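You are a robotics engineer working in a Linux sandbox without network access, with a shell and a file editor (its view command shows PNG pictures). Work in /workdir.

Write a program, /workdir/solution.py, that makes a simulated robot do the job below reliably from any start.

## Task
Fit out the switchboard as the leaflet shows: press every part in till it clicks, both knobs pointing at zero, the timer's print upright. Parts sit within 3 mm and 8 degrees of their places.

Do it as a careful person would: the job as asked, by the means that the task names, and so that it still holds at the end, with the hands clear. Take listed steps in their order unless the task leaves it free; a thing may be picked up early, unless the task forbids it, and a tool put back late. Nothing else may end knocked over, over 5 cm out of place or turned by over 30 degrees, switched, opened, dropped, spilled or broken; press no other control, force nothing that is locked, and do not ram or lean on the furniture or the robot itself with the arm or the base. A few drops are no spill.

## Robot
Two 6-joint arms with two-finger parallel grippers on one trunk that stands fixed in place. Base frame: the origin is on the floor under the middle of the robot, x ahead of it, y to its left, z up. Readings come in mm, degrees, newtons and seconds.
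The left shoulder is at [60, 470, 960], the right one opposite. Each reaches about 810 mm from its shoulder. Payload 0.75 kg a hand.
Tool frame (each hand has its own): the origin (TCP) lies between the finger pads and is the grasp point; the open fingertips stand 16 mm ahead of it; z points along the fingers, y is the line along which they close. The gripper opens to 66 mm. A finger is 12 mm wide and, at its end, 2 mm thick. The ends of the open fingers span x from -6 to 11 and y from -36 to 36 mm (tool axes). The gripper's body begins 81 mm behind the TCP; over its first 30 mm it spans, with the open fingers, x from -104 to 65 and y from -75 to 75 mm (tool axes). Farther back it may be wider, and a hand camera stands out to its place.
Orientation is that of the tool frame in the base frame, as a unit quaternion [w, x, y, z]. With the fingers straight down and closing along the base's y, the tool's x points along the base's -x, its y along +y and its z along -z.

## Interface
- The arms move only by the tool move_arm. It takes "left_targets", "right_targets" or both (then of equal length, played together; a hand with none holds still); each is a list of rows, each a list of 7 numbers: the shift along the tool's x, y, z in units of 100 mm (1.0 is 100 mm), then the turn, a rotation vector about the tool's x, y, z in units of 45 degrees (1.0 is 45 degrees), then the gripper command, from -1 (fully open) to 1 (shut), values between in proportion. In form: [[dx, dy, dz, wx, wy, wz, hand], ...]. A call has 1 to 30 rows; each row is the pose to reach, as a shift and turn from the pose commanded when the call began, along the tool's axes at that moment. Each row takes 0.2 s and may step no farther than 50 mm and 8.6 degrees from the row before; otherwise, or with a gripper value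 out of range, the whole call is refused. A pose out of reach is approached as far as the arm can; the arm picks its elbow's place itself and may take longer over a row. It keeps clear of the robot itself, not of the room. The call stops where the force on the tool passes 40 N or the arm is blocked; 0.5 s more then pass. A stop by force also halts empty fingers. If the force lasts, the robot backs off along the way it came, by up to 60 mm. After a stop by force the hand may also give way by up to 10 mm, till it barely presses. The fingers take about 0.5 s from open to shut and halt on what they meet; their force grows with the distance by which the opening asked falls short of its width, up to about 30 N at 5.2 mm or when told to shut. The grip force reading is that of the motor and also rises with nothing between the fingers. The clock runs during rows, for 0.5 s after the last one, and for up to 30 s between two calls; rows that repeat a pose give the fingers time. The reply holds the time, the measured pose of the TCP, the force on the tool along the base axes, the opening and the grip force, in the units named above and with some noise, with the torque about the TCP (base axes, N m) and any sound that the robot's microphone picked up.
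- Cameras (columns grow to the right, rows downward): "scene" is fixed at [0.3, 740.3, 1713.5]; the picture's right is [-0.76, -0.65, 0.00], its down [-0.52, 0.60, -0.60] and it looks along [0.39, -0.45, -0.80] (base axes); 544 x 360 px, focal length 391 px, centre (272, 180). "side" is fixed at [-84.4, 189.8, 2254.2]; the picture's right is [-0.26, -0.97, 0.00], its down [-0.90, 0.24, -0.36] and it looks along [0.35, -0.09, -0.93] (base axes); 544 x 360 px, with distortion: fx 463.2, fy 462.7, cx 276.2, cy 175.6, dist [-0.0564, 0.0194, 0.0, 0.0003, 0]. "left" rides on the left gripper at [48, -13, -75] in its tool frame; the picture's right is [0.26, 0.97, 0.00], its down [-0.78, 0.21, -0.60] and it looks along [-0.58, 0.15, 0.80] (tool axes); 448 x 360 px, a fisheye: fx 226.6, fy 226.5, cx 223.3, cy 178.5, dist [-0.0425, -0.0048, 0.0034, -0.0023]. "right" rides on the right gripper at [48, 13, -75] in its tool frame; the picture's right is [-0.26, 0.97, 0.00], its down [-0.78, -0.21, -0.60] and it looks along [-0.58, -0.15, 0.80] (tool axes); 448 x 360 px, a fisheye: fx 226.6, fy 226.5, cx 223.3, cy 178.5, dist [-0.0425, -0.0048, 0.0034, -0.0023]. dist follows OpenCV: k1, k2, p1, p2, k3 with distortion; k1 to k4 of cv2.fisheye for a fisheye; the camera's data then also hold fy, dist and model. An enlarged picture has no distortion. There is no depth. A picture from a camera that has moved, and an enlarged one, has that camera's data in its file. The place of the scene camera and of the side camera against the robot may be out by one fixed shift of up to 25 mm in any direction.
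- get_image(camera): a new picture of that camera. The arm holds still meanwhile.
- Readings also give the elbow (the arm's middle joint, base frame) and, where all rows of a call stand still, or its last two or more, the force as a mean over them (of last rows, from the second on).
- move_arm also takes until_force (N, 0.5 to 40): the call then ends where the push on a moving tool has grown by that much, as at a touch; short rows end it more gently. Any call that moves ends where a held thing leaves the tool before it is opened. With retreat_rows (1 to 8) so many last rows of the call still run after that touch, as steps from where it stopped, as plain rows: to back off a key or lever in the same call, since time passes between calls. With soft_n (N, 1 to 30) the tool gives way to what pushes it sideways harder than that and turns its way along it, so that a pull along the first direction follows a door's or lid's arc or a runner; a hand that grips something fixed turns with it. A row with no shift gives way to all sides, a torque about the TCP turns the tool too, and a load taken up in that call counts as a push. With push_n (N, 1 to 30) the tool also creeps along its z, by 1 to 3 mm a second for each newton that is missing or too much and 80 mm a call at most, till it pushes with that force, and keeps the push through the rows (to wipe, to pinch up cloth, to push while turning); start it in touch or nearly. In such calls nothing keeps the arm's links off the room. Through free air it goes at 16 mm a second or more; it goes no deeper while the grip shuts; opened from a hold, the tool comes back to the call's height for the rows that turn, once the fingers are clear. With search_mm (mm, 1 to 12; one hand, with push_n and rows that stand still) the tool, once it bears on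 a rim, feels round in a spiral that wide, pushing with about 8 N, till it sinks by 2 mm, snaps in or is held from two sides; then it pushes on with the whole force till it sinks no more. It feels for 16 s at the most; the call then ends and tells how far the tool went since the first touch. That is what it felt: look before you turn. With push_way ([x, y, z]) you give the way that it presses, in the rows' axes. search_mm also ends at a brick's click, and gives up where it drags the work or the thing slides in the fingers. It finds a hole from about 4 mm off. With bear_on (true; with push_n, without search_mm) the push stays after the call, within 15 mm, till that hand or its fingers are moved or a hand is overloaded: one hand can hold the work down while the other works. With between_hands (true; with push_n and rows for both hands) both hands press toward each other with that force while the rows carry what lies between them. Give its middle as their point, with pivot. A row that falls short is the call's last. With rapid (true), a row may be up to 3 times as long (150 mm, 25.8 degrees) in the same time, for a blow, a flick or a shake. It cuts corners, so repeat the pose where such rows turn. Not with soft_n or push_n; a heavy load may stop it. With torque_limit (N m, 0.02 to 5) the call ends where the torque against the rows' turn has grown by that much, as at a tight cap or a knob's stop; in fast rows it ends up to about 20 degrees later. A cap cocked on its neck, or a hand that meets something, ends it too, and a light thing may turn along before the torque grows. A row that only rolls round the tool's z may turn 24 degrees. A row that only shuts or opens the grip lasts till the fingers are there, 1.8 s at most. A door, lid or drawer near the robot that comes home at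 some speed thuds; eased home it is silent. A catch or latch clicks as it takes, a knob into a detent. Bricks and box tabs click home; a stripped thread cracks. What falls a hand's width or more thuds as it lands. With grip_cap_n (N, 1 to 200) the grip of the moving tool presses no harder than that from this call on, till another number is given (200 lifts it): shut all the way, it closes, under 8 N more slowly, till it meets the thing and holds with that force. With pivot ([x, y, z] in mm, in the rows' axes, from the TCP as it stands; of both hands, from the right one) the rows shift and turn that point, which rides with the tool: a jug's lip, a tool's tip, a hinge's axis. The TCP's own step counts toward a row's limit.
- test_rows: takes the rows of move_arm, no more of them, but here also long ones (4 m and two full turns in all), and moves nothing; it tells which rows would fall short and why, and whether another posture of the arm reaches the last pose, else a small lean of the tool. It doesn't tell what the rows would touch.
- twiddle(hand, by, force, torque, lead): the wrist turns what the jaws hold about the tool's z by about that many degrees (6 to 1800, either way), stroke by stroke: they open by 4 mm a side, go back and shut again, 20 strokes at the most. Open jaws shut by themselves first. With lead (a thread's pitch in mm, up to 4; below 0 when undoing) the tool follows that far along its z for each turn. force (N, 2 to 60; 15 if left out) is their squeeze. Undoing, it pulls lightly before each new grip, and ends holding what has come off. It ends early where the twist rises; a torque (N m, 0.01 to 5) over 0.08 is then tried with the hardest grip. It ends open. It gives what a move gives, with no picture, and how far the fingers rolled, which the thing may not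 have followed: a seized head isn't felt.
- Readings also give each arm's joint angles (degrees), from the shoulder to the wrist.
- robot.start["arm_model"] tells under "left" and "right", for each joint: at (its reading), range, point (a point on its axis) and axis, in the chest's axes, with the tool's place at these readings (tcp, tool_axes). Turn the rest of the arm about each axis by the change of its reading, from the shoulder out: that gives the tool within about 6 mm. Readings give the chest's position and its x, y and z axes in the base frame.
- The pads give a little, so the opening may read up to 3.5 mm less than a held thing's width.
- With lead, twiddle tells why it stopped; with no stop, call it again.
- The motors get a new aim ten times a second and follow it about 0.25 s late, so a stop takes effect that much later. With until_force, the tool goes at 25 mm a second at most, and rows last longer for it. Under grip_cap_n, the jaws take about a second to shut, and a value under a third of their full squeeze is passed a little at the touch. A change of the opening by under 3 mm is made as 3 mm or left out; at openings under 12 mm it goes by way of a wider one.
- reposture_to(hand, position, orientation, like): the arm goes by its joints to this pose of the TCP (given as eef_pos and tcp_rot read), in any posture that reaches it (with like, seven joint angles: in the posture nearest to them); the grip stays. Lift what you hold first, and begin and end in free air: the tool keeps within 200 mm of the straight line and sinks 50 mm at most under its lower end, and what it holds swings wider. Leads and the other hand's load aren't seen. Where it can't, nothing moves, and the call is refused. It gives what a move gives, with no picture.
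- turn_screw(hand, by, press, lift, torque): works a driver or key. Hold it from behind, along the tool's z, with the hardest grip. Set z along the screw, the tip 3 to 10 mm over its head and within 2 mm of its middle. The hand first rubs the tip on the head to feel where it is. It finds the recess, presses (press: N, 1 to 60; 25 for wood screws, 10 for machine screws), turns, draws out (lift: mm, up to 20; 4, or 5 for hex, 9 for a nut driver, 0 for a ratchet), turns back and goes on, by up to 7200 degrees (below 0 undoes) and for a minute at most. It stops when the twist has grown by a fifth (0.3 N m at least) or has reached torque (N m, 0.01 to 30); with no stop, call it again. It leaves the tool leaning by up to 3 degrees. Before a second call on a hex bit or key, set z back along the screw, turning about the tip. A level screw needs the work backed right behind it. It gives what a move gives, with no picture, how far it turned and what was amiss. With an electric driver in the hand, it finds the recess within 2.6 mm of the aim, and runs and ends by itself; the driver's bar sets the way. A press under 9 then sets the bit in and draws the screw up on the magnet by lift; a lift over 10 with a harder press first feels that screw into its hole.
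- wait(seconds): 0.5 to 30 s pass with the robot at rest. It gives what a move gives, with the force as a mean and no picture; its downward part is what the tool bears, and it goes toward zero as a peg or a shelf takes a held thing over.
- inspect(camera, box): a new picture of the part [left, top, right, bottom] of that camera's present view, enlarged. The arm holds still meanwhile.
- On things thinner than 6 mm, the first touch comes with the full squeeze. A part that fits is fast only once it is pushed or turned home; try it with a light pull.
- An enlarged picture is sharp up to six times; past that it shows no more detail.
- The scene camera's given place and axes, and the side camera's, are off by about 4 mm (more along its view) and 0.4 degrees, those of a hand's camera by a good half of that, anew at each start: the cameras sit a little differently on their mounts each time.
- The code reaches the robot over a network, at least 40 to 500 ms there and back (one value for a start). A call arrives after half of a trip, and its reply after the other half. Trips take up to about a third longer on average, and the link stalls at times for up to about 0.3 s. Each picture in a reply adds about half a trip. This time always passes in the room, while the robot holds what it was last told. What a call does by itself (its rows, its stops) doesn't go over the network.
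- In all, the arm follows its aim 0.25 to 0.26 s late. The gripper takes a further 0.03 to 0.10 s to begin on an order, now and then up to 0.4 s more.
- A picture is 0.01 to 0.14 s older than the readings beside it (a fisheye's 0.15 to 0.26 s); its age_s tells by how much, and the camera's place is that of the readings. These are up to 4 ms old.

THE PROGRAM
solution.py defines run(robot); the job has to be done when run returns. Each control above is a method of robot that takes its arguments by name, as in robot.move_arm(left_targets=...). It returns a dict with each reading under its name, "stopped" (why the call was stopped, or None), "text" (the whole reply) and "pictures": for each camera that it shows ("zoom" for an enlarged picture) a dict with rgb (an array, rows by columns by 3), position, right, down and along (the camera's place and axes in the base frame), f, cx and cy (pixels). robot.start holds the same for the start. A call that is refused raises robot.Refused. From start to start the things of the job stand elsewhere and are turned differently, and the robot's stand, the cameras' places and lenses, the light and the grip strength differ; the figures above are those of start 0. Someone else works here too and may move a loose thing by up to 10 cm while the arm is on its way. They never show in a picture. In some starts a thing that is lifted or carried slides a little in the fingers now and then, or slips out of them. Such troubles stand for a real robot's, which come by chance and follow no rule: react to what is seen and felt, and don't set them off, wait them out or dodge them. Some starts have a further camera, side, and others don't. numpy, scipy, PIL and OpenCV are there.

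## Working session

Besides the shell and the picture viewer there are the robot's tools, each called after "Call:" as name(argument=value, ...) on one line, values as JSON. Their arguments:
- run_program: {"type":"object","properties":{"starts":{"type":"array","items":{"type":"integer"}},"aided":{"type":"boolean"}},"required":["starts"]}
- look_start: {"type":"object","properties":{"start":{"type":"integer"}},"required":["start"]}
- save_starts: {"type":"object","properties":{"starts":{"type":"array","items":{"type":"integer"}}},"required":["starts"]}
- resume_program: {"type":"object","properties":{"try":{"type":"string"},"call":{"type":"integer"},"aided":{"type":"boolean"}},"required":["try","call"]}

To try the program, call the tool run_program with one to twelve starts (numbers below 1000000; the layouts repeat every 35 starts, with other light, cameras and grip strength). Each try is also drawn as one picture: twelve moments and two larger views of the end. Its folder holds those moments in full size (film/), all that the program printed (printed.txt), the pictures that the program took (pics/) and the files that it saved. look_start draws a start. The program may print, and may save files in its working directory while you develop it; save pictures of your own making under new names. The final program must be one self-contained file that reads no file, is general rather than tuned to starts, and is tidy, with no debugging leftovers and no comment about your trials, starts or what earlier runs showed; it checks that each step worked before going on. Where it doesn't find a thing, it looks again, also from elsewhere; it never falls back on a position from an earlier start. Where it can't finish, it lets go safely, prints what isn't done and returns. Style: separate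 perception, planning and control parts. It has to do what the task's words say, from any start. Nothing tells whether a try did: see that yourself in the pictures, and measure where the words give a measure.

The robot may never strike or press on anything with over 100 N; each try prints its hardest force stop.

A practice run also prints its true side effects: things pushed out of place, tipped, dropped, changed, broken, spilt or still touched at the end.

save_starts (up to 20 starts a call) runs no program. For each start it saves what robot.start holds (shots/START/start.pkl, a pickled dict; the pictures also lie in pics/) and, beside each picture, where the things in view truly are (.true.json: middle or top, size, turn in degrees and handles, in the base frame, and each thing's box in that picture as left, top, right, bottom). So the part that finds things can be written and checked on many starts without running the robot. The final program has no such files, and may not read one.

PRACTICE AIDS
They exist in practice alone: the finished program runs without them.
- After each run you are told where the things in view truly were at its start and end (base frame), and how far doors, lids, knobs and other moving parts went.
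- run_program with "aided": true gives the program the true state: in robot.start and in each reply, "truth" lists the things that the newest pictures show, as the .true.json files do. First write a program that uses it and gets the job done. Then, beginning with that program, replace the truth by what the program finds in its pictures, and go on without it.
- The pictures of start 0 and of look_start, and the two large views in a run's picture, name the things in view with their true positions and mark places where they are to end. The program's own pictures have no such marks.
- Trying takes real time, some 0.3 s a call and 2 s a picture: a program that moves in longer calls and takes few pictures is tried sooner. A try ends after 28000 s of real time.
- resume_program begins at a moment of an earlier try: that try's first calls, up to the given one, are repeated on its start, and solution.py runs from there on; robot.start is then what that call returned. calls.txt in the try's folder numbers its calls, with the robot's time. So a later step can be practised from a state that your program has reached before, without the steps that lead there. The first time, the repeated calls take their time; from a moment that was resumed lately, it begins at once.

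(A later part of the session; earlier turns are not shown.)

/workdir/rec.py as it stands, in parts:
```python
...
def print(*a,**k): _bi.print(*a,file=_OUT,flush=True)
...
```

```bash
cd /workdir && cat src/g_plan.py
```

```text
# ======================================================================================
# Planning: which arm takes a part how, where it is put down on the way, and the paths.
# ======================================================================================

HOVER = 45.0          # straight up and down over each pick and each place
FINGER_ROOM = 8.0     # between each open finger and the part, when taking it
RELEASE_ROOM = 4.0    # and when letting go


def box_surface(ranges, spacing):
    ticks = [np.linspace(a, b, int(np.ceil((b - a) / spacing)) + 1) for a, b in ranges]
    grid = np.array(list(itertools.product(*ticks)))
    return grid[((grid == grid.min(0)) | (grid == grid.max(0))).any(1)]


BODY_POINTS = np.concatenate([box_surface(ranges, 20) for ranges in GRIPPER_BODY])
# The ways in which the tool may point more or less down
LEANS = np.array([turn("z", toward) @ turn("y", tilt) @ turn("z", roll - toward) @ DOWN for tilt in range(0, 61, 10)
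                  for toward in range(0, 360 if tilt else 1, 20) for roll in range(0, 360, 30)])


@functools.lru_cache(None)
def gripper_points(shut, wide):
    """Points on the gripper, its fingers swept between two openings, and the grade of room that each needs."""
    slices, points, grades = np.array(FINGER)[::-1], [], []
    for z in (16, 11, 5, -2, -10, -19, -29, -39, -52, -66, -80):
        x0, x1, y0, y1 = (np.interp(z, slices[:, 0], slices[:, i]) for i in range(1, 5))
        ring = box_surface(((x0, x1), (shut / 2 + y0, wide / 2 + y1), (z, z)), 6 if z > -15 else 14)
        points += [ring, ring * [1, -1, 1]]
        grades += [0 if z > -15 else 1] * 2 * len(ring)
    return np.concatenate(points + [BODY_POINTS]), np.array(grades + [2] * len(BODY_POINTS))


def tips_down(leans, opening=0):
    """Poses of the tool, leaning in these ways, that have the lowest spot of the fingertips at the origin."""
    tips = gripper_points(opening, opening)[0]
    tips = tips[tips[:, 2] == tips[:, 2].max()]
    heights = leans[:, 2, :3] @ tips.T
    shares = np.exp(-2 * (heights - heights.min(1, keepdims=True)))
    return np.array([lean @ pose(-spot) for lean, spot in zip(leans, shares @ tips / shares.sum(1, keepdims=True))])


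class Terrain:
    """The height of everything on the table, widened by several grades of safety room."""

    ORIGIN, SIZE, CELL = np.array([100, -750]), (450, 750), 2.0
    SIDEWAYS, UPWARD = (2, 6, 10, 20, 40), np.array([1.5, 4, 7, 18, 40])

    def __init__(self, solids):
        height = np.full(self.SIZE, TABLE_HEIGHT, np.float32)
        for solid in sorted(solids, key=lambda corners: corners[:, 2].max()):
            cells = np.round((solid[:, :2] - self.ORIGIN) / self.CELL * 16).astype(np.int32)
            cv2.fillConvexPoly(height, cv2.convexHull(cells[:, ::-1].copy()), float(solid[:, 2].max()), shift=4)
        discs = (cv2.getStructuringElement(cv2.MORPH_ELLIPSE, (r + 1, r + 1)) for r in self.SIDEWAYS)
        self.heights = np.array([cv2.dilate(height, disc) for disc in discs])

    def _cells(self, points):
        return tuple(((points[..., i] - self.ORIGIN[i]) / self.CELL + 0.5).astype(int).clip(0, self.SIZE[i] - 1)
                     for i in range(2))

    def room(self, poses, points, *gradings):
        """For each pose, the least height of the points that ride on it over what their grades ask."""
        points = points @ poses[:, :3, :3].transpose(0, 2, 1) + poses[:, None, :3, 3]
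        cells = self._cells(points)
        rooms = [(points[..., 2] - self.heights[(grades, *cells)] - self.UPWARD[grades]).min(1) for grades in gradings]
        return rooms if len(rooms) > 1 else rooms[0]

    def crowding(self, poses, points):
        """For each pose, a cost that grows as the points that ride on it run short of room; infinite at none."""
        rooms = np.array(self.room(poses, points, 0, 1, 2))
        return np.where(rooms[0] > 0, np.clip(-rooms[1:] / 4, 0, 2).sum(0), np.inf)

    def clearance(self, spots):
        """How far each spot is from the nearest thing on the table."""
        bare = (self.heights[0] <= TABLE_HEIGHT).astype(np.uint8)
        return cv2.distanceTransform(bare, cv2.DIST_L2, 5)[self._cells(spots)] * self.CELL


class Grasp:
    """A way to hold a part: the tool's pose in the part's frame, the part's width there, and how poor a hold it is."""

    def __init__(self, tool, width, cost, wide=None):
        self.tool, self.width, self.cost = tool, width, cost
        self.wide = wide or min(width + 2 * FINGER_ROOM, FULL_OPENING)
        self.loose = min(width + 2 * RELEASE_ROOM, FULL_OPENING)


def finger_gap(shape, tool, opening):
    return shape.distance(apply(tool, gripper_points(opening, opening)[0])).min()


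@functools.lru_cache(None)
def grasps_of(kind):
    tilts = (0, 12, 24, 35, 44, 90, 135, 180) if kind.round else (
        0, 15, 28, 36, 41, 45, 49, 54, 62, 75, 90, 105, 120, 135, 150, 165, 180)
    tilts = sorted({wrap(way * tilt) for tilt in tilts for way in (1, -1)})
    depths = ((11, 0),) if kind is TIMER else ((8.2, -0.3),) * kind.round + ((6.5, 0), (4, 0.3))
    grasps = []
    for (hold, width, cost), tilt, (depth, extra), flip in itertools.product(kind.holds, tilts, depths, (0, 180)):
        tool = hold @ turn("y", tilt) @ DOWN @ turn("z", flip) @ shift(-2.5, 0, depth - 16)
        if finger_gap(kind.shape, tool, width) > -0.8 and finger_gap(kind.shape, tool, width + 8) > 3:
            grasps.append(Grasp(tool, width, cost + extra))
    return grasps


def posture_cost(linkage, q, slack=3):
    """How awkward some joint angles are: small in the middle of the range, infinite where they won't do."""
    margin = np.minimum(q - linkage.limits[:, 0], linkage.limits[:, 1] - q)
    margin[:, 2] = np.minimum(margin[:, 2], q[:, 2] - 24)
    margin[:, 4] = np.minimum(margin[:, 4], q[:, 4] - 10)
    roll = np.radians(linkage.sense * q[:, 5])
    margin[:, 4] = np.minimum(margin[:, 4], np.interp(np.cos(roll), (-1, 0.6, 0.95), (118, 112, 95)) - q[:, 4])
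    cost = (2 * np.exp(-margin / 8)).sum(1) + (q[:, 3] / 120) ** 2 + 5 * np.exp((24 - q[:, 2]) / 4)
    margin[:, 1] *= 3       # the shoulder may come close to its end, though at a price
    cost += 4 * np.exp(-margin[:, 1].clip(0) / 5)
    return np.where(margin.min(1) > slack, cost, np.inf)


def chord(shape, T):
    """Where the y axis of a pose enters a shape and leaves it; NaN where it misses."""
    y = np.arange(-34, 34.1, 0.25)
    inside = y[shape.distance(apply(T, np.c_[0 * y, y, 0 * y])) < 0]
    return inside[[0, -1]] if len(inside) else np.full(2, np.nan)


def pinches_of(part):
    """The highest places at which the fingers get a hold on a part: (pose with y across it and z up, width)."""
    into = inverse(part.at)
    for hold, aside in itertools.product([part.at @ hold[0] for hold in part.kind.holds], (-8, -4, 0, 4, 8)):
        if abs(hold[2, 1]) < 0.3:
            for up in range(20, -1, -1):
                T = pose(hold[:3, 3]) @ turn("z", heading(hold[:2, 1]) - 90) @ shift(aside, 0, up)
                ends = np.array([chord(part.kind.shape, into @ T @ shift(*near))
                                 for near in ((0, 0, 0), (0, 0, 2.5), (-2.5, 0, 0), (2.5, 0, 0))])
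                if np.ptp(ends, axis=0).max() < 0.8:
                    yield T @ shift(0, ends[0].mean(), 0), np.ptp(ends[0])
                    break


class Move:
    """One part's way in one hand, to the pose put: on its seat, or on the table with stops more moves to go.

    In a rough move the hold is too poor to tell just how the part will lie.  In a drag the
    fingertips only bear on its top.
    """

    def __init__(self, part, seat, side, grasp, put, stops, cost, rough=False, drag=False):
        self.part, self.seat, self.side, self.grasp = part, seat, side, grasp
        self.put, self.stops, self.cost, self.rough, self.drag = put, stops, cost, rough, drag


class Planner:
    STOP_COST = 3.0     # of putting a part down on the way

    def __init__(self, arms, bench):
        self.arms, self.bench = arms, bench
        self.shunned = []       # (side, tool's pose) at which something went wrong

    def arm_costs(self, side, tools):
        """The cost to the arm of coming straight down to each pose."""
        arm = self.arms[side]
        cost = (np.degrees(np.arccos(np.clip(-tools[:, 2, 2], -1, 1))) / 60) ** 2
        cost += np.maximum(*(posture_cost(arm.linkage, arm.joints_for(shift(0, 0, z) @ tools)) for z in (0, HOVER)))
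        for other in (tool for other_side, tool in self.shunned if other_side == side):
            off = np.linalg.norm((tools - other)[:, :3] * [60, 60, 60, 1], axis=(1, 2))
            cost += 4 * np.exp(-(off / 30) ** 2)
        return cost

    def hand_costs(self, side, tools, spans, terrain):
        """The cost of the hand's coming straight down to each pose, its fingers sweeping that span of openings."""
        cost = self.arm_costs(side, tools)
        for span in np.unique(spans[np.isfinite(cost)], axis=0):
            points, grades = gripper_points(*span)
            live = np.flatnonzero(np.isfinite(cost) & (spans == span).all(1))
            for some in np.array_split(live, len(live) // 300 + 1):
                tight, roomy = terrain.room(tools[some], points, grades, grades + (grades > 0))
                cost[some] += np.where(tight > 0, np.clip(-roomy / 12, 0, 1.5), np.inf)
        return cost

    def grip_costs(self, kind, places, terrain, taking, wanted=None, slant=0.2):
        """The cost of having a hand on a part, for each place of the part (rows) and each arm and grasp (columns).

        wanted: the columns that matter; slant: how far from level the fingers may close.
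        """
        grasps, places = grasps_of(kind), np.array(places)
        tools = np.array([grasp.tool for grasp in grasps])
        spans = np.array([(grasp.width, grasp.wide if taking else grasp.loose) for grasp in grasps])
        heights = np.einsum("pi,gij->pgj", places[:, 2, :3], tools[:, :3, :3])
        level = (heights[..., 2] < -np.cos(np.radians(57))) & (abs(heights[..., 1]) < slant)
        costs = np.full((len(places), len(SIDES), len(grasps)), np.inf)
        for i, side in enumerate(SIDES):
            p, g = np.nonzero(level if wanted is None else level & wanted.reshape(len(SIDES), -1)[i])
            costs[p, i, g] = self.hand_costs(side, places[p] @ tools[g], spans[g], terrain)
        return (costs + [grasp.cost for grasp in grasps]).reshape(len(places), -1)

    def take_costs(self, part, terrain):
        return self.grip_costs(part.kind, [part.at], terrain, True, slant=0.2 if part.on_table else 0.6)[0]

    def seat_costs(self, kind, seat, terrain):
        """For each arm and grasp, the cost of seating a part, and the part's pose there."""
        goals = self.bench.board @ seat @ turn("z", np.arange(0, 360, kind.period or 15))
        costs = self.grip_costs(kind, shift(0, 0, -1) @ goals, terrain, False)
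        return costs.min(0), goals[costs.argmin(0)]

    def reaches(self, spots):
        """How far each spot is from each shoulder (rows)."""
        return np.array([np.linalg.norm(spots - arm.linkage.shoulder[:2], axis=1) for arm in self.arms.values()])

    def free_spots(self, kind, terrain):
        """Places on the table with room for a part, spread out, the handiest first."""
        grid = np.array(list(itertools.product(*(range(low + 40, high - 39, 10) for low, high in TABLE), [0])))
        spots = apply(self.bench.board, grid)[:, :2]
        room, reaches = terrain.clearance(spots), self.reaches(spots)
        for_one = np.minimum(room, 100) - 0.25 * abs(reaches.min(0) - 400)
        for_both = np.minimum(room, 60) - 0.5 * reaches.max(0)
        chosen, free = [], (room > kind.radius + 8) & (reaches.min(0) < 640)
        for score in itertools.islice(itertools.cycle((for_one, for_both)), 20):
            if free.any():
                chosen.append(spots[np.argmax(np.where(free, score, -np.inf))])
                free &= np.linalg.norm(spots - chosen[-1], axis=1) > 50
        return chosen

    def plan(self, part, seat, terrain, aside=False):
        """The first move on a part's cheapest way to its seat, or None.  With aside it is put down at least once."""
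        kind, grasps = part.kind, grasps_of(part.kind)
        take = self.take_costs(part, terrain)
        if not np.isfinite(take).any():
            return None
        onward, puts = self.seat_costs(kind, seat, terrain)

        def best_move(stops):
            column = np.argmin(take + onward)
            return Move(part, seat, SIDES[column // len(grasps)], grasps[column % len(grasps)], puts[column], stops,
                        take[column] + onward[column])

        moves = [] if aside else [best_move(0)]
        if aside or moves[0].cost > self.STOP_COST + 2:
            places = self.places(kind, kind.stances, terrain)
            unsteady = 1.0 * (kind.round or kind is PORCELAIN_FUSE) * (abs(places[:, 2, 2:3]) < 0.05)
            costs = self.grip_costs(kind, places, terrain, True, np.isfinite(take) | np.isfinite(onward)) + unsteady
            for stops in (1, 2):
                if stops == 2:
                    if min(move.cost for move in moves) < 2 * self.STOP_COST + 4:
                        break
                    costs = self.grip_costs(kind, places, terrain, True) + unsteady
                    onward = (costs + (costs + direct).min(1)[:, None]).min(0) + self.STOP_COST
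                direct = onward
                through = costs + (costs + onward).min(1)[:, None] + self.STOP_COST
                onward, puts = through.min(0), places[through.argmin(0)]
                moves.append(best_move(stops))
        move = min(moves, key=lambda move: move.cost)
        return move if np.isfinite(move.cost) else None

    def pinches(self, part, terrain, least_room):
        """(cost, side, grasp) for taking a part by its top, where there is no room for a proper hold."""
        twist, slant, tilt, flip = np.array(list(itertools.product(
            (0,) if part.kind.round else range(-30, 31, 10), (-12, 0, 12), range(-60, 61, 3), (0, 180)))).T
        leans = turn("z", twist) @ turn("x", slant) @ turn("y", tilt) @ DOWN @ turn("z", flip) @ shift(-2.5, 0, -12.5)
        leans[:, :3, 3] += 1.5 * leans[:, :3, 0] * np.sign(leans[:, 2:3, 0])
        into, options = inverse(part.at), []
        for (hold, width), side in itertools.product(pinches_of(part), SIDES):
            tools = hold @ leans
            tools[:, 2, 3] -= 0.4 * width * abs(tools[:, 2, 1])
            costs = self.arm_costs(side, tools) / 4 + abs(twist) / 15 + abs(slant) / 10
            for wide in np.arange(round(width) + 9, FULL_OPENING + 4, 4).clip(0, FULL_OPENING):
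                live = np.flatnonzero(np.isfinite(costs))
                points, grades = gripper_points(wide, wide)
                fingers = points[grades < 2] @ tools[live, :3, :3].transpose(0, 2, 1) + tools[live, None, :3, 3]
                fits = part.kind.shape.distance(apply(into, fingers)).min(1) > 3.5
                if fits.any():
                    live, rooms = live[fits], self.bench.distance(fingers[fits], part).min(1)
                    costs[live] += terrain.crowding(tools[live], BODY_POINTS) + 8 * np.exp(-rooms / 4)
                    options += [(costs[i], side, Grasp(into @ tools[i], width, 0, wide))
                                for i in live[(rooms > least_room) & np.isfinite(costs[live])]]
                    costs[live] = np.inf
        return sorted(options, key=lambda option: option[0])

    def plan_pinch(self, part, seat, terrain, least_room):
        """A rough move that brings a part out into the open, lying as it does, or None."""
        options = self.pinches(part, terrain, least_room)[:3]
        if not options:
            return None
        places = self.places(part.kind, [pose(axes=part.at[:3, :3])], terrain)
        takes = self.grip_costs(part.kind, places, terrain, True)
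        onward = np.minimum((takes + self.seat_costs(part.kind, seat, terrain)[0]).min(1), takes.min(1) + 6)
        for cost, side, grasp in options:
            spans = np.tile((round(grasp.width), grasp.wide), (len(places), 1))
            costs = self.hand_costs(side, shift(0, 0, 2) @ places @ grasp.tool, spans, terrain) + onward
            if np.isfinite(costs.min()):
                return Move(part, seat, side, grasp, places[np.argmin(costs)], 1, cost + costs.min(), rough=True)
        return None

    def slides(self, part, terrain):
        """For each direction in which a part can slide: the shifts along it, and how much handier each leaves it."""
        corners = apply(part.at, part.kind.shape.corners)
        least = min(self.bench.distance(corners + (0, 0, 2), part).min(), 4) - 0.5
        for direction in range(0, 360, 10):
            shifts = apply(turn("z", direction), [(length, 0, 0) for length in range(0, 121, 10)])
            spots, on_board = part.middle + shifts, apply(inverse(self.bench.board), part.middle + shifts)
            inside = np.all([np.clip(on_board[:, i], low + 30, high - 30) == on_board[:, i]
                             for i, (low, high) in enumerate(TABLE)], axis=0)
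            free = self.bench.distance(corners + (0, 0, 2) + shifts[:, None], part).min(1) > least
            handy = terrain.clearance(spots).clip(0, 60) - 0.7 * self.reaches(spots[:, :2]).min(0).clip(500)
            count = np.cumprod(free & (inside | ~inside[0])).sum()
            if count > 1:
                yield shifts[:count], handy[:count] - handy[0]

    def plan_drag(self, part, seat, terrain):
        """A drag that brings a part to where it is handier, or None."""
        opening = 14 * part.kind.round      # a round part is steadier between two fingertips
        points = gripper_points(opening, opening)[0]
        core = pose(part.solids()[part.kind.body[0]].mean(0))
        top = core @ shift(0, 0, chord(part.kind.shape, inverse(part.at) @ core @ ON_FLANK[1])[1])
        slides, moves = list(self.slides(part, terrain)), []
        for side in SIDES:
            away = heading((part.middle - self.arms[side].linkage.shoulder)[:2])
            aside, tilt, roll = np.array(list(itertools.product(
                range(-30, 31, 15), range(0, 46, 2), range(0, 360, 180 if opening else 20)))).T
            tools = top @ tips_down(turn("z", away + aside) @ turn("y", -tilt) @ turn("z", roll) @ DOWN, opening)
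            costs = self.arm_costs(side, tools) + terrain.crowding(tools, points)
            for tool in tools[np.argsort(costs)[:min(np.isfinite(costs).sum(), 12)]]:
                for shifts, gains in slides:
                    way = np.array([pose(by) @ tool for by in shifts])
                    costs = np.maximum.accumulate(self.arm_costs(side, way) + terrain.crowding(way, points))
                    costs = np.where(gains > 12, costs - gains / 12 + np.arange(len(way)) / 4, np.inf)
                    moves.append(Move(part, seat, side, Grasp(inverse(part.at) @ tool, opening, 0),
                                      pose(shifts[np.argmin(costs)]) @ part.at, 1, costs.min(), rough=True, drag=True))
        return min((move for move in moves if np.isfinite(move.cost)), key=lambda move: move.cost, default=None)

    def free_poses(self, arm, tools, terrain, grade):
        """Joint angles and cost for each pose of the open hand; the cost is infinite where it has no room."""
        q = arm.joints_for(tools)
        cost = posture_cost(arm.linkage, q)
        live = np.flatnonzero(np.isfinite(cost))
        cost[live[terrain.room(tools[live], gripper_points(FULL_OPENING, FULL_OPENING)[0], grade) < 0]] = np.inf
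        return q, cost

    def calibration_poses(self, arm, terrain, count):
        """Joint angles, as unlike each other as can be, at which the hand's camera sees the board."""
        board = self.bench.board
        tools = np.array([board @ shift(x, arm.outward * y, z) @ turn("x", -arm.outward * inward) @ turn("y", pitch)
                          @ turn("z", roll) @ DOWN for x, y, z, inward, pitch, roll in itertools.product(
                              (-90, -20), (30, 100, 170), (100, 160), (0, 22, 44), (-20, 8), range(-100, 101, 25))])
        q, cost = self.free_poses(arm, tools, terrain, 4)
        way = unit((np.linalg.inv(tools @ arm.calibration.mount(arm.side)) @ board)[:, :3, 3])
        good = (cost < 1.5) & (way[:, 2] > 0.8) & (way[:, 1] < 0.2 * way[:, 2])
        if not good.any():
            return []
        q, chosen = q[good], [np.argmax(way[good, 2])]
        while len(chosen) < count:
            chosen.append(np.argmax(np.linalg.norm(q[:, None] - q[chosen], axis=2).min(1)))
        return [q[chosen[0]]] + sorted(q[chosen[1:]], key=lambda angles: angles[5])

    def viewpoint(self, point, terrain, eyes=(), facing=None):
        """The best (arm, joint angles) for a close look at a point.

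        eyes: from where it has been looked at already; facing: the direction of a face that is to be seen.
        """
        tools = pose(point) @ np.concatenate([LEANS[::5] @ shift(0, 0, -distance) for distance in (100, 150, 220)])
        around = point + np.array([(20, 0, 0), (-20, 0, 0), (0, 20, 0), (0, -20, 0)])
        options = []
        for arm in self.arms.values():
            q, costs = self.free_poses(arm, tools, terrain, 3)
            for i in np.flatnonzero(np.isfinite(costs)):
                eye = (tools[i] @ arm.calibration.mount(arm.side))[:3, 3]
                ray = unit(eye - point)
                cost = costs[i] + ((np.degrees(np.arccos(ray[2])) - 22) / 15) ** 2 + np.linalg.norm(eye - point) / 100
                cost += 6 * self.bench.hides(eye, around).mean()
                cost += sum(4 * np.exp(12 * (ray @ unit(other - point) - 1)) for other in eyes)
                cost += 0 if facing is None else 30 * max(0.5 - ray @ facing, 0)
                options.append((cost, arm, q[i]))
        return min(options, key=lambda option: option[0])[1:] if options else None

    def put_costs(self, arm, places, terrain):
        """The cost of bringing the part in a hand, as it lies in the fingers now, down to each place."""
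        spans = np.full((len(places), 2), round(arm.opening) + 1) + (0, 2 * RELEASE_ROOM)
        return self.hand_costs(arm.side, np.array(places) @ inverse(arm.hold), np.minimum(spans, FULL_OPENING), terrain)

    def places(self, kind, stances, terrain):
        return np.array([resting(kind, *spot, turn("z", angle) @ stance) for spot in self.free_spots(kind, terrain)
                         for stance in stances for angle in range(0, 360, 30 if kind.round else 20)])

    def way_out(self, arm, terrain):
        """A place on the table for the part in a hand, or None: where it came from, or a free one."""
        part, kind = arm.load, arm.load.kind
        came_from = [part.at] * bool(gap(part.at, grounded(kind, part.at))[0] < 1)
        hanging = self.places(kind, [pose(axes=(arm.tool @ arm.hold)[:3, :3])], terrain)
        for places in (came_from, self.places(kind, kind.stances, terrain), hanging):
            costs = self.put_costs(arm, places, terrain) if len(places) else []
            if np.isfinite(costs).any():
                return places[np.argmin(costs)]
        costs = self.arm_costs(arm.side, hanging @ inverse(arm.hold))
        return hanging[np.argmin(costs)] if np.isfinite(costs).any() else None

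    def presses(self, point, terrain):
        """The cheapest (arm, tool's pose) that has the shut fingertips on a point, or None."""
        tools = pose(point) @ tips_down(LEANS)
        costs = np.array([self.hand_costs(side, shift(0, 0, 4) @ tools, np.zeros((len(tools), 2)), terrain)
                          for side in SIDES]) + 3 * (1 + LEANS[:, 2, 2])
        side, lean = np.unravel_index(np.argmin(costs), costs.shape)
        return (self.arms[SIDES[side]], tools[lean]) if np.isfinite(costs.min()) else None

    def route(self, side, start, goal, terrain, opening, load=(), grade=3):
        """Joint angles to pass on the way from start to goal, or None.

        load: points of what the hand holds, in the tool's frame.
        """
        arm = self.arms[side]
        points, _ = gripper_points(round(opening), round(opening))
        points = np.concatenate([points, np.reshape(load, (-1, 3))])

        def room(q):
            return terrain.room(arm.tool_at(q), points, grade)

        def clear(a, b, tight=0.0):
            q = np.linspace(a, b, int(abs(a - b).max() / 2) + 2)
            return np.isfinite(posture_cost(arm.linkage, q[1:], slack=-3)).all() and room(q).min() >= tight

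        def exits(q):
            """(cost, way) for ways from q up to where there is room all round."""
            tool = arm.tool_at(q)
            inward = unit((arm.linkage.shoulder - tool[:3, 3]) * [1, 1, 0])
            close = terrain.room(tool[None], points, 1)[0]
            for back, up in itertools.product((0, 40, 90, 160), (0, 20, 45, 80, 130, 200, 280)):
                n = (back + up) // 25 + 1
                tools = np.array([pose(share * (back * inward + [0, 0, up])) @ tool for share in np.arange(n + 1) / n])
                way = arm.joints_for(tools)
                if (np.isfinite(posture_cost(arm.linkage, way[1:], slack=-3)).all() and room(way[-1:])[0] >= 0
                        and terrain.room(tools, points, 1).min() >= min(close - 1, 0)):
                    yield up + 1.5 * back, list(way[1:]) if up + back else []

        pairs = sorted(itertools.product(exits(start), exits(goal)), key=lambda pair: pair[0][0] + pair[1][0])
        for (_, out), (_, back) in pairs[:250]:
            if clear(([start] + out)[-1], ([goal] + back)[-1]):
                return out + back[::-1] + [goal]
        return None
```

```bash
cd /workdir && cat src/h_arm.py
```

```text
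# ======================================================================================
# Control: one arm.
# ======================================================================================

class Trouble(Exception):
    """A step didn't work."""


SETBACKS = (Trouble, ValueError, cv2.error)     # the last two: a fit or a plan had nothing to work on


class Arm:
    """One arm.  Joint angles are as read; poses are true ones, by way of the calibration.

    The joints are soft and stick, so the arm keeps book of its aim, the angles last commanded,
    and allows for how far each joint lags behind that.  A stop or an overload changes the aim
    by an unknown amount: the arm is then astray until it has been reset in free air.
    """

    STIFFNESS = np.array([2.0, 4.0, 8.0, 1.3, 1.7, 0.8])    # N m a degree

    def __init__(self, robot, side):
        self.robot, self.side = robot, side
        self.linkage = Linkage(robot.start["arm_model"][side], np.array([0, 0, robot.start["chest position"][2]]))
        self.calibration = None
        self.note(robot.start)
        self.lens = View(robot.start["pictures"][side])
        self.given_mount = inverse(self.read_pose) @ self.lens.pose
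        self.outward = np.sign(self.linkage.shoulder[1])
        self.rest = self.linkage.solve(shift(300, 600 * self.outward, 1020) @ turn("z", 30 * self.outward) @ DOWN)
        self.aim, self.astray, self.grip = self.q.copy(), True, -1.0
        self.load = self.hold = None        # the part in the hand, and its pose in the tool's frame
        self.likeness = None                # how it looked when it was taken
        self.clicked = False

    def note(self, reply):
        w, x, y, z = reply[self.side + "_tcp_rot"]
        self.read_pose = pose(reply[self.side + "_eef_pos"], Rotation.from_quat([x, y, z, w]).as_matrix())
        read = np.array(reply[self.side + "_joint angles"])[self.linkage.turning]
        self.q = self.linkage.sharpen(read, self.read_pose)
        self.opening = reply[self.side + "_opening"]
        self.force = np.array(reply[self.side + "_contact_force"])

    def tool_at(self, q):
        return self.calibration.tool(self.side, q)

    @property
    def tool(self):
        return self.tool_at(self.q)

    def joints_for(self, tool):
        return self.calibration.joints(self.side, tool)

    def miss(self, tool, point=(0, 0, 0)):
        """How far a point of the tool is from where it would be in some pose."""
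        return apply(self.tool, point) - apply(tool, point)

    @staticmethod
    def lag(q, way):
        """Where the joints come to rest against their aim, after moving that way."""
        sag = np.array([0, 0.72 + 0.02 * q[1], 0.3, 0, 0.03, 0])
        friction = np.array([0.16, 0.82 + 0.008 * q[1], 0.3, 0.2, 0.15, 0.12])
        return sag - friction * way

    def lag_down(self, tool, way=1):
        """The lag as the tool comes straight down to a pose, or (way -1) goes straight up from it."""
        q = self.joints_for(tool)
        return self.lag(q, way * np.where(q > self.joints_for(shift(0, 0, 5) @ tool), 1, -1))

    def give(self, tool, point, force):
        """How far the joints give way when a point of the tool exerts a force."""
        J = self.linkage.jacobian(self.linkage.solve(tool), apply(tool, point))
        return np.degrees(force @ J[:3]) / 1000 / self.STIFFNESS

    # ---- Commands

    def command(self, control, aim, **arguments):
        """Use one of the robot's controls to reach an aim, and take in its reply."""
        try:
            reply = control(**arguments)
        except self.robot.Refused as refusal:
            raise Trouble(f"refused: {refusal}") from None
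        self.note(reply)
        heard = str(reply.get("heard"))
        if reply.get("heard"): print("      heard", heard)  #DBG
        self.clicked = "pop" not in heard and (self.clicked or "snap" in heard or "click" in heard)
        cut_short = reply["stopped"] or "out of reach" in reply["text"]
        self.aim = self.q - self.lag(self.q, 0) if cut_short else np.array(aim)
        self.astray |= bool(cut_short) or np.linalg.norm(self.force) > 36
        if cut_short or "leant on" in reply["text"]:
            print("      ", [l for l in reply["text"].split("\n") if "reach" in l or "leant" in l])  #DBG
            raise Trouble(reply["stopped"] or "the arm was hindered")

    def reset(self, q):
        """Go to some joint angles through free air; the aim is then known for sure."""
        tool = self.linkage.forward(q)
        x, y, z, w = Rotation.from_matrix(tool[:3, :3]).as_quat()
        self.command(self.robot.reposture_to, q, hand=self.side, position=tool[:3, 3].tolist(),
                     orientation=[w, x, y, z], like=np.insert(q, 2, 0).tolist())
        self.astray = False

    def send(self, aims):
        """Play one row for each aim."""
        for i in range(0, len(aims), 30):
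            back = inverse(self.linkage.forward(self.aim))
            rows = [[*(pose_step(back @ self.linkage.forward(q)) / np.repeat([100, 45], 3)).tolist(), self.grip]
                    for q in aims[i:i + 30]]
            self.command(self.robot.move_arm, aims[i:i + 30][-1], **{self.side + "_targets": rows})

    def play(self, aims, pace=45.0):
        """Go through some aims, with as many rows between them as it takes to keep each within the pace."""
        if not np.isfinite(aims).all():
            raise Trouble("out of reach")
        rows, last = [], self.aim
        for aim in aims:
            n = 1
            while True:
                part = np.linspace(last, aim, n + 1)
                poses = self.linkage.forward(part)
                steps = np.array([gap(a, b) for a, b in zip(poses, poses[1:])])
                excess = max(steps[:, 0].max() / pace, steps[:, 1].max() / min(8.2, pace / 3))
                if excess <= 1:
                    break
                n = max(n + 1, int(n * excess))
            rows += list(part[1:])
            last = aim
        self.send(rows)

    def set_opening(self, opening):
        """Set the opening for the next move."""
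        self.grip = float(np.clip(1 - 2 * opening / FULL_OPENING, -1, 1))

    def move_fingers(self, opening):
        self.set_opening(opening)
        self.send([self.aim] * 2)

    def look(self, point=None, radius=None):
        """A sight from the hand's camera: all that it shows, or enlarged round a point."""
        mount = self.calibration.mount(self.side)
        if point is None:
            picture = self.robot.get_image(camera=self.side)["pictures"][self.side]
        else:
            seen = apply(inverse(self.tool @ mount), [point])
            size = np.array(self.lens.rgb.shape[1::-1])
            half = np.clip(self.lens.focal[0] * radius / np.linalg.norm(seen), 38, 150)
            middle = np.clip(self.lens.pixels(seen)[0], half, size - half)
            box = [int(edge) for edge in (*(middle - half), *(middle + half))]
            picture = self.robot.inspect(camera=self.side, box=box)["pictures"]["zoom"]
        view = View(picture)
        self.q = self.linkage.sharpen(self.q, view.pose @ inverse(self.given_mount))
        return view, self.tool @ mount, finger_cover(mount, self.opening)

    # ---- Fine moves

    def lower(self, tool, height, lag=None, stage=14):
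        """Come straight down to a height over a pose, in short stages.  Tells whether nothing held the tool up."""
        lag = self.lag_down(tool) if lag is None else lag
        start = self.miss(tool)[2]
        stages = np.linspace(start, height, int(abs(start - height) / stage) + 2)
        for above, below in zip(stages, stages[1:]):
            heights = np.interp((0.4, 0.75, 1, 1), (0, 1), (above, below))
            self.play([self.joints_for(shift(0, 0, z) @ tool) - lag for z in heights], 20)
            if self.miss(tool)[2] > below + (5 if self.force[2] > 10 else 11):
                return False
        return True

    def steady_lag(self, tool):
        """The lag for going on down from close by, which keeps the corrections that have been made to the aim."""
        lag = self.q - self.aim
        lag[1] = min(lag[1], self.lag_down(tool)[1] + 0.2)
        return lag

    def lower_on(self, tool, height):
        return self.lower(tool, height, self.steady_lag(tool))

    def servo(self, tool, within, tries=4):
        """Correct the aim till the tool is within some millimetres of a pose that is close by."""
        q = self.joints_for(tool)
        for _ in range(tries):
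            if gap(self.tool, tool)[0] < within or self.force[2] > 18:
                break
            miss = q - self.q
            way = np.sign(miss) * (abs(miss) > 0.08)
            fresh = q - self.lag(q, 0.8 * way)
            aim = self.aim + 0.9 * miss * abs(way)
            aim = np.where((fresh - aim) * way > 0, fresh, aim)
            self.play([np.clip(aim, fresh - 1.2, fresh + 1.2)] * 2)

    def approach(self, tool, height, within):
        """Come straight down to just that height over a pose."""
        if not self.lower(tool, height + 3):
            raise Trouble("something is in the way")
        self.servo(shift(0, 0, height) @ tool, within)

    def lift(self, height):
        """Go straight up, as far as the arm reaches."""
        tool = self.tool
        aims = self.joints_for(np.array([shift(0, 0, share * height) @ tool for share in (0.1, 0.3, 0.6, 1, 1)]))
        self.play(aims[np.isfinite(posture_cost(self.linkage, aims, slack=-4))] - self.lag_down(tool, -1), 20)
        if self.astray:
            self.reset(self.q - self.lag(self.q, 0))

    def ease(self):
        """Stop pressing on whatever the tool touches."""
        self.play([self.q - self.lag(self.q, 0)] * 2)

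    def bear(self, tool, point, force, stir=0.0):
        """Press down with a point of the tool, on the vertical through a pose.

        With stir it is first pushed sideways all round with that force, so that it slips down any slope.
        """
        tool = shift(0, 0, self.miss(tool, point)[2] - 1.5) @ tool
        q = self.joints_for(tool)
        lag = self.lag(q, 0)
        lag[1] = self.lag_down(tool)[1]
        forces = [apply(turn("z", angle), (stir, 0, -force)) for angle in range(0, 720, 60) if stir]
        self.play([q - lag + self.give(tool, point, np.array(f)) for f in forces + [(0, 0, -force)] * 3])

    def draw(self, tool, point, by, force):
        """Draw a point of the tool along from a pose, pressing down with it; yields its shift after each stretch."""
        last = self.joints_for(tool)
        for share in np.linspace(0, 1, int(np.linalg.norm(by) / 10) + 2)[1:]:
            goal = pose(share * by) @ tool
            q = self.joints_for(goal)
            aim = q - self.lag(q, np.sign(q - last)) + self.give(goal, point, force * (0.4 * unit(by) - (0, 0, 1)))
            self.play([*np.linspace(self.aim, aim, 5)[1:], aim])
            print("    draw", self.miss(goal, point), self.force)  #DBG
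            yield self.miss(tool, point)
            last = q

    def rub(self, tool, point, start, width):
        """Set the tool down in a pose and rub a point of it to and fro there; yields its offset after each stroke.

        The strokes are the waist's, which sticks least, and creep away from the shoulder, from start to width,
        so that the shoulder bears down all the while.
        """
        outward = self.linkage.frames(self.linkage.solve(tool))[0][:3, 0]
        axes = np.array([outward, np.cross((0, 0, 1), outward), (0, 0, 1)])
        self.servo(pose((start, 0, 3) @ axes) @ tool, 1.0)
        print("    over", axes @ self.miss(tool, point))  #DBG
        self.lower_on(pose(start * outward) @ tool, -4.5)
        spot = axes @ self.miss(tool, point)
        print("    down", spot, self.force)  #DBG
        yield spot
        side, drags, bias = 1 if spot[1] < 0 else -1, {1: 1.5, -1: 1.5}, 0.0
        for ahead in np.arange(start, width + 1, 0.65):
            goal = pose((ahead + bias, side * width, spot[2]) @ axes) @ tool
            q = self.joints_for(goal)
            way = np.sign(q - self.joints_for(pose((-1, -5 * side, 0) @ axes) @ goal))
            aim = q - self.lag(q, way) + self.give(goal, point, (0, side * drags[side], -4) @ axes)
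            if not np.isfinite(aim).all():
                return
            self.play([*np.linspace(self.aim, aim, 5)[1:], aim])
            spot = axes @ self.miss(tool, point)
            print("    rub %.1f %.1f %.1f" % (ahead, bias, drags[side]), spot, axes @ self.force)  #DBG
            yield spot
            drags[side] = np.clip(drags[side] + 0.4 * (width - side * spot[1]), 0, 4)
            bias, side = np.clip(bias + 0.4 * (ahead - spot[0]), -4, 4), -side
```

```bash
cd /workdir && python3 - <<'E'
import glob,re,numpy as np
rows=[]
for f in sorted(glob.glob('runs/03[1-4]_*/out.txt')):
    L=open(f).read().split('\n')
    cur=None
    for i,l in enumerate(L):
        if l.startswith('=='): cur=l
        if 'at pick' in l:
            v=[float(x) for x in re.findall(r'-?\d+\.?\d*(?:e-?\d+)?',l)]
            rows.append((v,f,cur,L[i+1:i+4]))
a=np.array([r[0] for r in rows])
print(len(a), np.percentile(a[:,5],[1,10,50,90,97,99,100]), np.percentile(a[:,2],[1,10,50,90,99]))
for r in sorted(rows,key=lambda r:-r[0][5])[:14]:
    print(r[1],r[0],r[2][:90]); print('     ',r[3])
E
```

```text
587 [-6.2   -4.44   3.1    5.1   10.242 17.014 20.9  ] [-1.642 -0.9    0.     1.1    7.012]
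runs/034_start118/out.txt [0.3, 0.8, 1.8, -15.4, 6.9, 20.9] == red lens right stops 0    cost -0.3 width 23 z [-0.   0.2 -1. ] t=711
      ['       []', '  TROUBLE c474 ', 'Recovering from: stopped in row 1 (right hand): the force on the tool passed its limit at 40 N (the readings are from after the stop); the commanded pose is now the measured one']Traceback (most recent call last):
  File "<stdin>", line 14, in <module>
TypeError: 'NoneType' object is not subscriptable
```

```bash
cd /workdir && grep -n "==\|TROUBLE\|Recovering\|at pick" runs/034_start112/out.txt | head -60
```

```text
18:== yellow lens left stops 1 rough drag  cost -0.8 width 14 z [ 0.2 -0.7 -0.7] t=164
25:== yellow lens left stops 1 rough   cost 16.4 width 22 z [ 0.2 -0.8 -0.6] t=200
27:    at pick [ 2.9  2.3 19.6] [-5.   9.4 11.4]
28:  TROUBLE c106 
29:Recovering from: the hand doesn't get to the part
32:== yellow lens left stops 1 rough   cost 19.3 width 22 z [ 0.2 -0.8 -0.6] t=230
34:    at pick [ 5.4  1.4 14.4] [-8.4 14.4 11.2]
35:  TROUBLE c122 
36:Recovering from: the hand doesn't get to the part
39:== yellow lens left stops 1 rough   cost 20.0 width 22 z [ 0.2 -0.8 -0.6] t=262
41:    at pick [4.3 3.4 0.3] [10.4  5.1  3.9]
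42:  TROUBLE c141 
43:Recovering from: the hand doesn't get to the part
46:== yellow lens left stops 1 rough   cost 16.0 width 22 z [ 0.2 -0.7 -0.7] t=297
48:    at pick [ 4.5  1.4 13.6] [-5.7 11.  10.2]
49:  TROUBLE c158 
50:Recovering from: the hand doesn't get to the part
53:== yellow lens left stops 1 rough   cost 17.6 width 22 z [ 0.2 -0.7 -0.7] t=327
55:    at pick [6.  2.1 6.9] [-3.2 11.4 13.2]
56:  TROUBLE c177 
57:Recovering from: the hand doesn't get to the part
60:== yellow lens left stops 1 rough drag  cost 5.1 width 14 z [ 0.2 -0.6 -0.7] t=358
66:== yellow lens left stops 1 rough   cost 10.4 width 22 z [ 0.1 -0.7 -0.7] t=383
68:    at pick [-1.5 -0.5 -1.2] [ 7.8 -5.2 -5.9]
72:== porcelain fuse left stops 0    cost 2.9 width 58 z [-0.   0.8 -0.7] t=432
74:    at pick [ 0.4 -0.3 -0.7] [-2.7  4.3  3.9]
91:== porcelain fuse right stops 1    cost 7.9 width 58 z [-0.  1. -0.] t=480
93:    at pick [-1.2 -0.1  0.6] [-0.7 -1.3  2.5]
99:== porcelain fuse right stops 0    cost 2.8 width 58 z [-0.   0.7 -0.8] t=522
101:    at pick [0.6 0.4 1.1] [-9.6 -1.4  4.4]
121:== small fuse left stops 1    cost 6.2 width 44 z [-0.  1. -0.] t=569
123:    at pick [-0.4 -1.1  0.1] [ 0.9 -2.6  2.8]
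130:== small fuse right stops 0    cost 3.1 width 44 z [-0.   0.7 -0.7] t=613
133:    at pick [-0.6 -0.1 -1.2] [ 1.7  1.8 -4.2]
150:== relay right stops 1    cost 5.1 width 29 z [-0.   1.   0.3] t=668
152:    at pick [-0.   0.3 -1.2] [-3.2 -1.   1.5]
158:== relay right stops 0    cost 1.7 width 29 z [-0.   0.7 -0.7] t=704
160:    at pick [0.8 1.2 0.3] [-9.   2.6  4.2]
183:== relay right stops 1    cost 5.7 width 29 z [-0.   1.  -0.3] t=764
185:    at pick [-0.4  0.5 -0.5] [-3.5 -0.7  1.5]
191:== relay right stops 0    cost 1.7 width 29 z [-0.   0.7 -0.7] t=804
193:    at pick [ 0.7 -0.8 -0.2] [ 3.7 -0.6  0.3]
215:== timer right stops 0    cost 1.8 width 45 z [-0.   0.8 -0.7] t=853
217:    at pick [-0.8 -0.1 -0.1] [-4.   3.4  3.6]
236:== red lens left stops 0    cost 1.1 width 23 z [ 0.4 -0.2 -0.9] t=899
238:    at pick [ 0.1  0.8 -0.6] [-5.3  2.4  2.1]
255:== yellow lens left stops 0    cost 0.7 width 23 z [ 0.1  0.4 -0.9] t=953
257:    at pick [ 1.5 -0.4  1.3] [ 1.  -2.1  1. ]
275:== green lens left stops 0    cost 1.6 width 23 z [ 0.4  0.4 -0.8] t=1006
277:    at pick [-0.1 -1.5  0.2] [-4.9  4.2  2.9]
301:== knob right stops 0    cost -0.5 width 28 z [ 0. -0. -1.] t=1062
303:    at pick [0.4 0.4 1.2] [ 1.9 -0.6  4.3]
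327:== knob right stops 0    cost 0.7 width 28 z [-0.1 -0.4 -0.9] t=1120
329:    at pick [ 1.9 -0.6  0.3] [ 5.8  1.  -3.7]
```

```bash
cd /workdir && python3 - <<'E'
import glob,re,numpy as np
rows=[]
for f in sorted(glob.glob('runs/03[1-4]_*/out.txt')):
    L=open(f).read().split('\n')
    cur=''
    for i,l in enumerate(L):
        if l.startswith('=='): cur=l
        if 'at pick' in l:
            v=[float(x) for x in re.findall(r'-?\d+\.?\d*(?:e-?\d+)?',l)]
            rows.append((v,f,cur,L[i+1:i+3]))
for r in sorted(rows,key=lambda r:-r[0][5])[:20]:
    print(r[1][5:-8],r[0],r[2][:80]); print('     ',[x[:80] for x in r[3]])
E
grep -n -B12 -A3 "at pick \[  *0.3  *0.8  *1.8" runs/034_start118/out.txt | cut -c1-200; grep -n "==" runs/034_start118/out.txt | cut -c1-120
```

```text
034_start118 [0.3, 0.8, 1.8, -15.4, 6.9, 20.9] == red lens right stops 0    cost -0.3 width 23 z [-0.   0.2 -1. ] t=711
      ['       []', '  TROUBLE c474 ']
031_start114 [-0.7, -0.7, 1.5, -4.4, 3.1, 19.1] 
      ['    width 22.0 23', '[29 c289]    held 22.0 0.73 [ 0.9  0.1  1.8  0.7 -0.4 -0. ]']
032_start13 [0.4, -0.4, 1.8, -2.4, -1.1, 18.3] == red lens right stops 0    cost -0.3 width 23 z [-0.1  0.2 -1. ] t=1162
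      ['    width 21.9 23', '[109 c705]    held 21.9 0.77 [ 0.   0.9  1.1  0.3 -0.5  0. ]']
033_start63 [0.4, 1.9, 3.7, 0.8, 1.5, 18.3] == relay right stops 2    cost 11.8 width 29 z [-0.  1. -0.] t=3885
      ['    width 0.0 29', "  TROUBLE the fingers didn't shut on the part c1543"]
034_start113 [0.6, -0.9, 1.4, -18.3, 2.9, 17.8] == green lens left stops 0    cost -0.2 width 23 z [-0.1 -0.2 -1. ] t=853
      ['    width 22.0 23', '[87 c539]    held 22.0 0.72 [ 1.3 -0.4  1.2 -0.2 -0.1 -0. ]']
033_start68 [2.5, -0.9, 17.3, -11.2, -0.7, 17.1] == porcelain fuse right stops 0    cost 6.8 width 58 z [-0.   0.7 -0.8] t=543
      ["  TROUBLE the hand doesn't get to the part c246", '[40 c249]  study porcelain fuse right [ 399.5 -568.3  752.2] 0.76 err [ 8.   2.2']
033_start68 [1.9, 0.0, 17.6, -12.4, -0.7, 17.0] == porcelain fuse right stops 0    cost 2.7 width 58 z [-0.   0.7 -0.8] t=527
      ["  TROUBLE the hand doesn't get to the part c236", '[38 c239]  study porcelain fuse right [ 399.7 -568.1  752.2] 0.74 err [ 7.9  2.4']
031_start107 [-1.4, -0.2, 0.0, -11.8, 2.6, 14.7] 
      ['    width 21.4 23', '[29 c328]    held 21.4 0.76 [ 2.1 -0.   0.2  0.3 -0.8 -0. ]']
033_start59 [-1.0, 0.1, 0.4, -9.4, 6.6, 14.6] == green lens left stops 0    cost -0.4 width 23 z [ 0. -0. -1.] t=840
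      ['    width 21.4 23', '[88 c513]    held 21.4 0.76 [ 0.3  0.4  1.   0.7 -0.7 -0. ]']
034_start112 [6.0, 2.1, 6.9, -3.2, 11.4, 13.2] == yellow lens left stops 1 rough   cost 17.6 width 22 z [ 0.2 -0.7 -0.7] t=327
      ['  TROUBLE c177 ', "Recovering from: the hand doesn't get to the part"]
033_start63 [-0.2, 0.2, 2.2, -12.9, -8.3, 12.1] == knob right stops 1    cost 2.4 width 28 z [-0.1 -0.1 -1. ] t=2695
      ['    width 26.2 27.5', '[263 c1086]    held 26.2 0.10 [  -1.     0.5   -1.1   -0.7    1.5 -167.2]']
033_start66 [0.1, -0.1, 1.5, -13.3, 9.1, 12.1] == green lens left stops 0    cost -0.0 width 23 z [-0.2 -0.1 -1. ] t=797
      ['    width 21.7 23', '[78 c454]    held 21.7 0.71 [ 0.9 -0.1  1.  -0.7 -0.2 -0. ]']
034_start112 [2.9, 2.3, 19.6, -5.0, 9.4, 11.4] == yellow lens left stops 1 rough   cost 16.4 width 22 z [ 0.2 -0.8 -0.6] t=200
      ['  TROUBLE c106 ', "Recovering from: the hand doesn't get to the part"]
034_start118 [0.7, 0.8, 0.9, 8.3, 1.8, 11.4] == red lens right stops 0    cost 2.3 width 23 z [-0.   0.7 -0.7] t=866
      ['    width 21.7 23', '[91 c579]    held 21.7 0.87 [-0.6 -0.6  1.9  0.1  0.9  0. ]']
034_start112 [5.4, 1.4, 14.4, -8.4, 14.4, 11.2] == yellow lens left stops 1 rough   cost 19.3 width 22 z [ 0.2 -0.8 -0.6] t=230
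      ['  TROUBLE c122 ', "Recovering from: the hand doesn't get to the part"]
033_start64 [-1.3, 0.2, -0.4, -3.5, 1.9, 10.9] == red lens left stops 0    cost -0.4 width 23 z [ 0. -0. -1.] t=644
      ['    width 21.4 23', '[66 c405]    held 21.4 0.71 [ 0.6  0.3  0.1  0.5 -0.6  0. ]']
033_start63 [-1.2, -0.5, -0.3, -0.2, -0.9, 10.6] == relay right stops 2    cost 11.2 width 29 z [-0.  1. -0.] t=1374
      ['    width 27.8 29', '[131 c590]    held 27.8 0.24 [ 0.6 -3.1  0.5  1.9 -0.4  0.2]']
032_start22 [-0.9, 0.3, 0.1, -3.8, 1.6, 10.3] == green lens left stops 0    cost -0.1 width 23 z [-0.1  0.2 -1. ] t=863
      ['    width 21.7 23', '[93 c554]    held 21.7 0.64 [-1.1 -0.8  0.4 -0.7  0.6 -0. ]']
034_start112 [4.5, 1.4, 13.6, -5.7, 11.0, 10.2] == yellow lens left stops 1 rough   cost 16.0 width 22 z [ 0.2 -0.7 -0.7] t=297
      ['  TROUBLE c158 ', "Recovering from: the hand doesn't get to the part"]
033_start63 [2.7, 1.7, 6.9, 14.1, 4.1, 10.0] == relay right stops 2    cost 13.0 width 29 z [-0.   0.9  0.5] t=1540
      ["  TROUBLE the hand doesn't get to the part c635", '[145 c638]  study relay right [ 608.1 -185.8  752.5] 0.78 err [18.6  2.9 -3.9] t']
19:== red lens right stops 1 rough   cost 1.6 width 22 z [ 0.5 -0.  -0.9] t=182
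27:== porcelain fuse left stops 0    cost 2.9 width 58 z [-0.   0.8 -0.7] t=231
49:== porcelain fuse left stops 1    cost 8.9 width 58 z [-0.   1.  -0.3] t=289
58:== porcelain fuse right stops 0    cost 3.5 width 58 z [-0.   0.7 -0.8] t=323
80:== small fuse right stops 1    cost 5.7 width 44 z [-0.  1. -0.] t=377
90:== small fuse right stops 0    cost 2.4 width 44 z [-0.   0.7 -0.7] t=414
111:== relay right stops 1    cost 4.8 width 29 z [-0.  1. -0.] t=458
121:== relay right stops 0    cost 1.7 width 29 z [-0.   0.8 -0.7] t=495
146:== relay right stops 1    cost 5.1 width 29 z [-0.  1. -0.] t=550
156:== relay right stops 0    cost 1.7 width 29 z [-0.   0.8 -0.7] t=588
179:== timer right stops 1    cost 4.9 width 45 z [-0.  1. -0.] t=638
188:== timer right stops 0    cost 1.7 width 45 z [-0.   0.7 -0.7] t=672
208:== red lens right stops 0    cost -0.3 width 23 z [-0.   0.2 -1. ] t=711
216:== red lens right stops 0    cost -0.3 width 23 z [-0.1  0.2 -1. ] t=765
223:== red lens right stops 0    cost -0.1 width 23 z [ 0.  0. -1.] t=783
248:== red lens right stops 0    cost 2.3 width 23 z [-0.   0.7 -0.7] t=866
277:== yellow lens left stops 0    cost 0.8 width 23 z [-0.4 -0.2 -0.9] t=943
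298:== green lens left stops 0    cost 1.8 width 23 z [ 0.1 -0.6 -0.8] t=1003
318:== knob right stops 0    cost -0.2 width 28 z [ 0.1 -0.2 -1. ] t=1048
338:== knob right stops 0    cost 1.0 width 28 z [ 0. -0. -1.] t=1099
```

```bash
cd /workdir && grep -n -B14 -A14 "at pick \[ *1.9  *0\. " runs/033_start68/out.txt | cut -c1-200; grep -n "TABLE" src/*.py | head -20
```

```text
64-    off plan 4.5 8.4
65-  TROUBLE the part lies wrongly in the fingers c186
66-    put [2.1 2.  2.1] [1.1 2.5 2. ]
67-[32 c205]  study porcelain fuse left [379.8 131.  752.2] 0.69 err [ 3.4 -0.3 -3.1] tilt 100/101 True
68-== porcelain fuse right stops 1    cost 9.4 width 58 z [-0.   0.9 -0.5] t=474
69-[33 c208]    see 0.91 [ 1.9  0.1 -1.5] 1.3 err [ 5.2 -0.1 -1.2] tilt 100/101
70-    at pick [0.3 0.6 0.8] [ -5.  -11.9   3.7]
71-    width 57.1 58
72-[34 c216]    held 57.1 0.80 [ 0.5 -0.9 -1.1 -0.   0.2  0. ]
73-[35 c218]    held 57.1 0.79 [0. 0. 0. 0. 0. 0.]
74-[36 c221]    held 57.1 0.77 [0. 0. 0. 0. 0. 0.]
75-    put [-0.  -0.3  1.2] [ 1.1  1.7 12.9]
76-== porcelain fuse right stops 0    cost 2.7 width 58 z [-0.   0.7 -0.8] t=527
77-[37 c231]    see 0.66 [ 0.7  1.5 -0.1] 0.4 err [ 8.7  2.9 -0.1] tilt 90/90
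78:    at pick [ 1.9  0.  17.6] [-12.4  -0.7  17. ]
79-  TROUBLE the hand doesn't get to the part c236
80-[38 c239]  study porcelain fuse right [ 399.7 -568.1  752.2] 0.74 err [ 7.9  2.4 -0.3] tilt 90/90 True
81-== porcelain fuse right stops 0    cost 6.8 width 58 z [-0.   0.7 -0.8] t=543
82-[39 c241]    see 0.66 [ 0.6  0.3 -0.3] 0.5 err [ 8.5  2.7 -0.2] tilt 90/90
83-    at pick [ 2.5 -0.9 17.3] [-11.2  -0.7  17.1]
84-  TROUBLE the hand doesn't get to the part c246
85-[40 c249]  study porcelain fuse right [ 399.5 -568.3  752.2] 0.76 err [ 8.   2.2 -0.2] tilt 90/90 True
86-== porcelain fuse right stops 1    cost 7.9 width 58 z [-0.  1. -0.] t=564
87-[41 c251]    see 0.86 [-0.9 -0.1  0.1] 0.7 err [7.1 2.1 0.2] tilt 89/90
88-    at pick [-0.6  0.6 -0.7] [-5.3  1.8  4.3]
89-    width 57.1 58
90-[42 c259]    held 57.1 0.86 [-0.6 -0.9  0.1 -0.4  0.1 -0.1]
91-[43 c261]    held 57.1 0.91 [0. 0. 0. 0. 0. 0.]
92-       []
src/d_models.py:6:TABLE_HEIGHT = 740.0
src/d_models.py:7:TABLE = ((-195, 430), (-455, 455))      # the table top round the board, which is bolted to it
src/d_models.py:151:    return shift(0, 0, TABLE_HEIGHT - apply(T, kind.shape.corners)[:, 2].min()) @ T
src/d_models.py:170:        return apply(self.at, self.kind.shape.corners)[:, 2].min() < TABLE_HEIGHT + 10
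src/d_models.py:189:        wall = list(itertools.product((TABLE[0][1] - 10, 900), (-900, 900), (0, 900)))
src/d_models.py:215:                      + [points[..., 2] - TABLE_HEIGHT + 3], axis=0)
src/e_find.py:35:                 @ shift(480, 0, TABLE_HEIGHT + BOARD_SIZE[2]) @ turn("z", yaw))
src/e_find.py:70:        ground = self.behind(np.argwhere(self.valid), TABLE_HEIGHT + 8)
src/e_find.py:72:        on_table = (x > TABLE[0][0] - 8) & (x < TABLE[0][1]) & (y > TABLE[1][0] - 8) & (y < TABLE[1][1] + 8)
src/e_find.py:141:                  in zip(strength[peaks], tints.behind(np.argwhere(peaks), TABLE_HEIGHT + kind.girth / 2))]
src/f_sight.py:24:        return shift(*values[:2], TABLE_HEIGHT + BOARD_SIZE[2]) @ turn("z", values[3])
src/g_plan.py:50:        height = np.full(self.SIZE, TABLE_HEIGHT, np.float32)
src/g_plan.py:75:        bare = (self.heights[0] <= TABLE_HEIGHT).astype(np.uint8)
src/g_plan.py:211:        grid = np.array(list(itertools.product(*(range(low + 40, high - 39, 10) for low, high in TABLE), [0])))
src/g_plan.py:301:                             for i, (low, high) in enumerate(TABLE)], axis=0)
```

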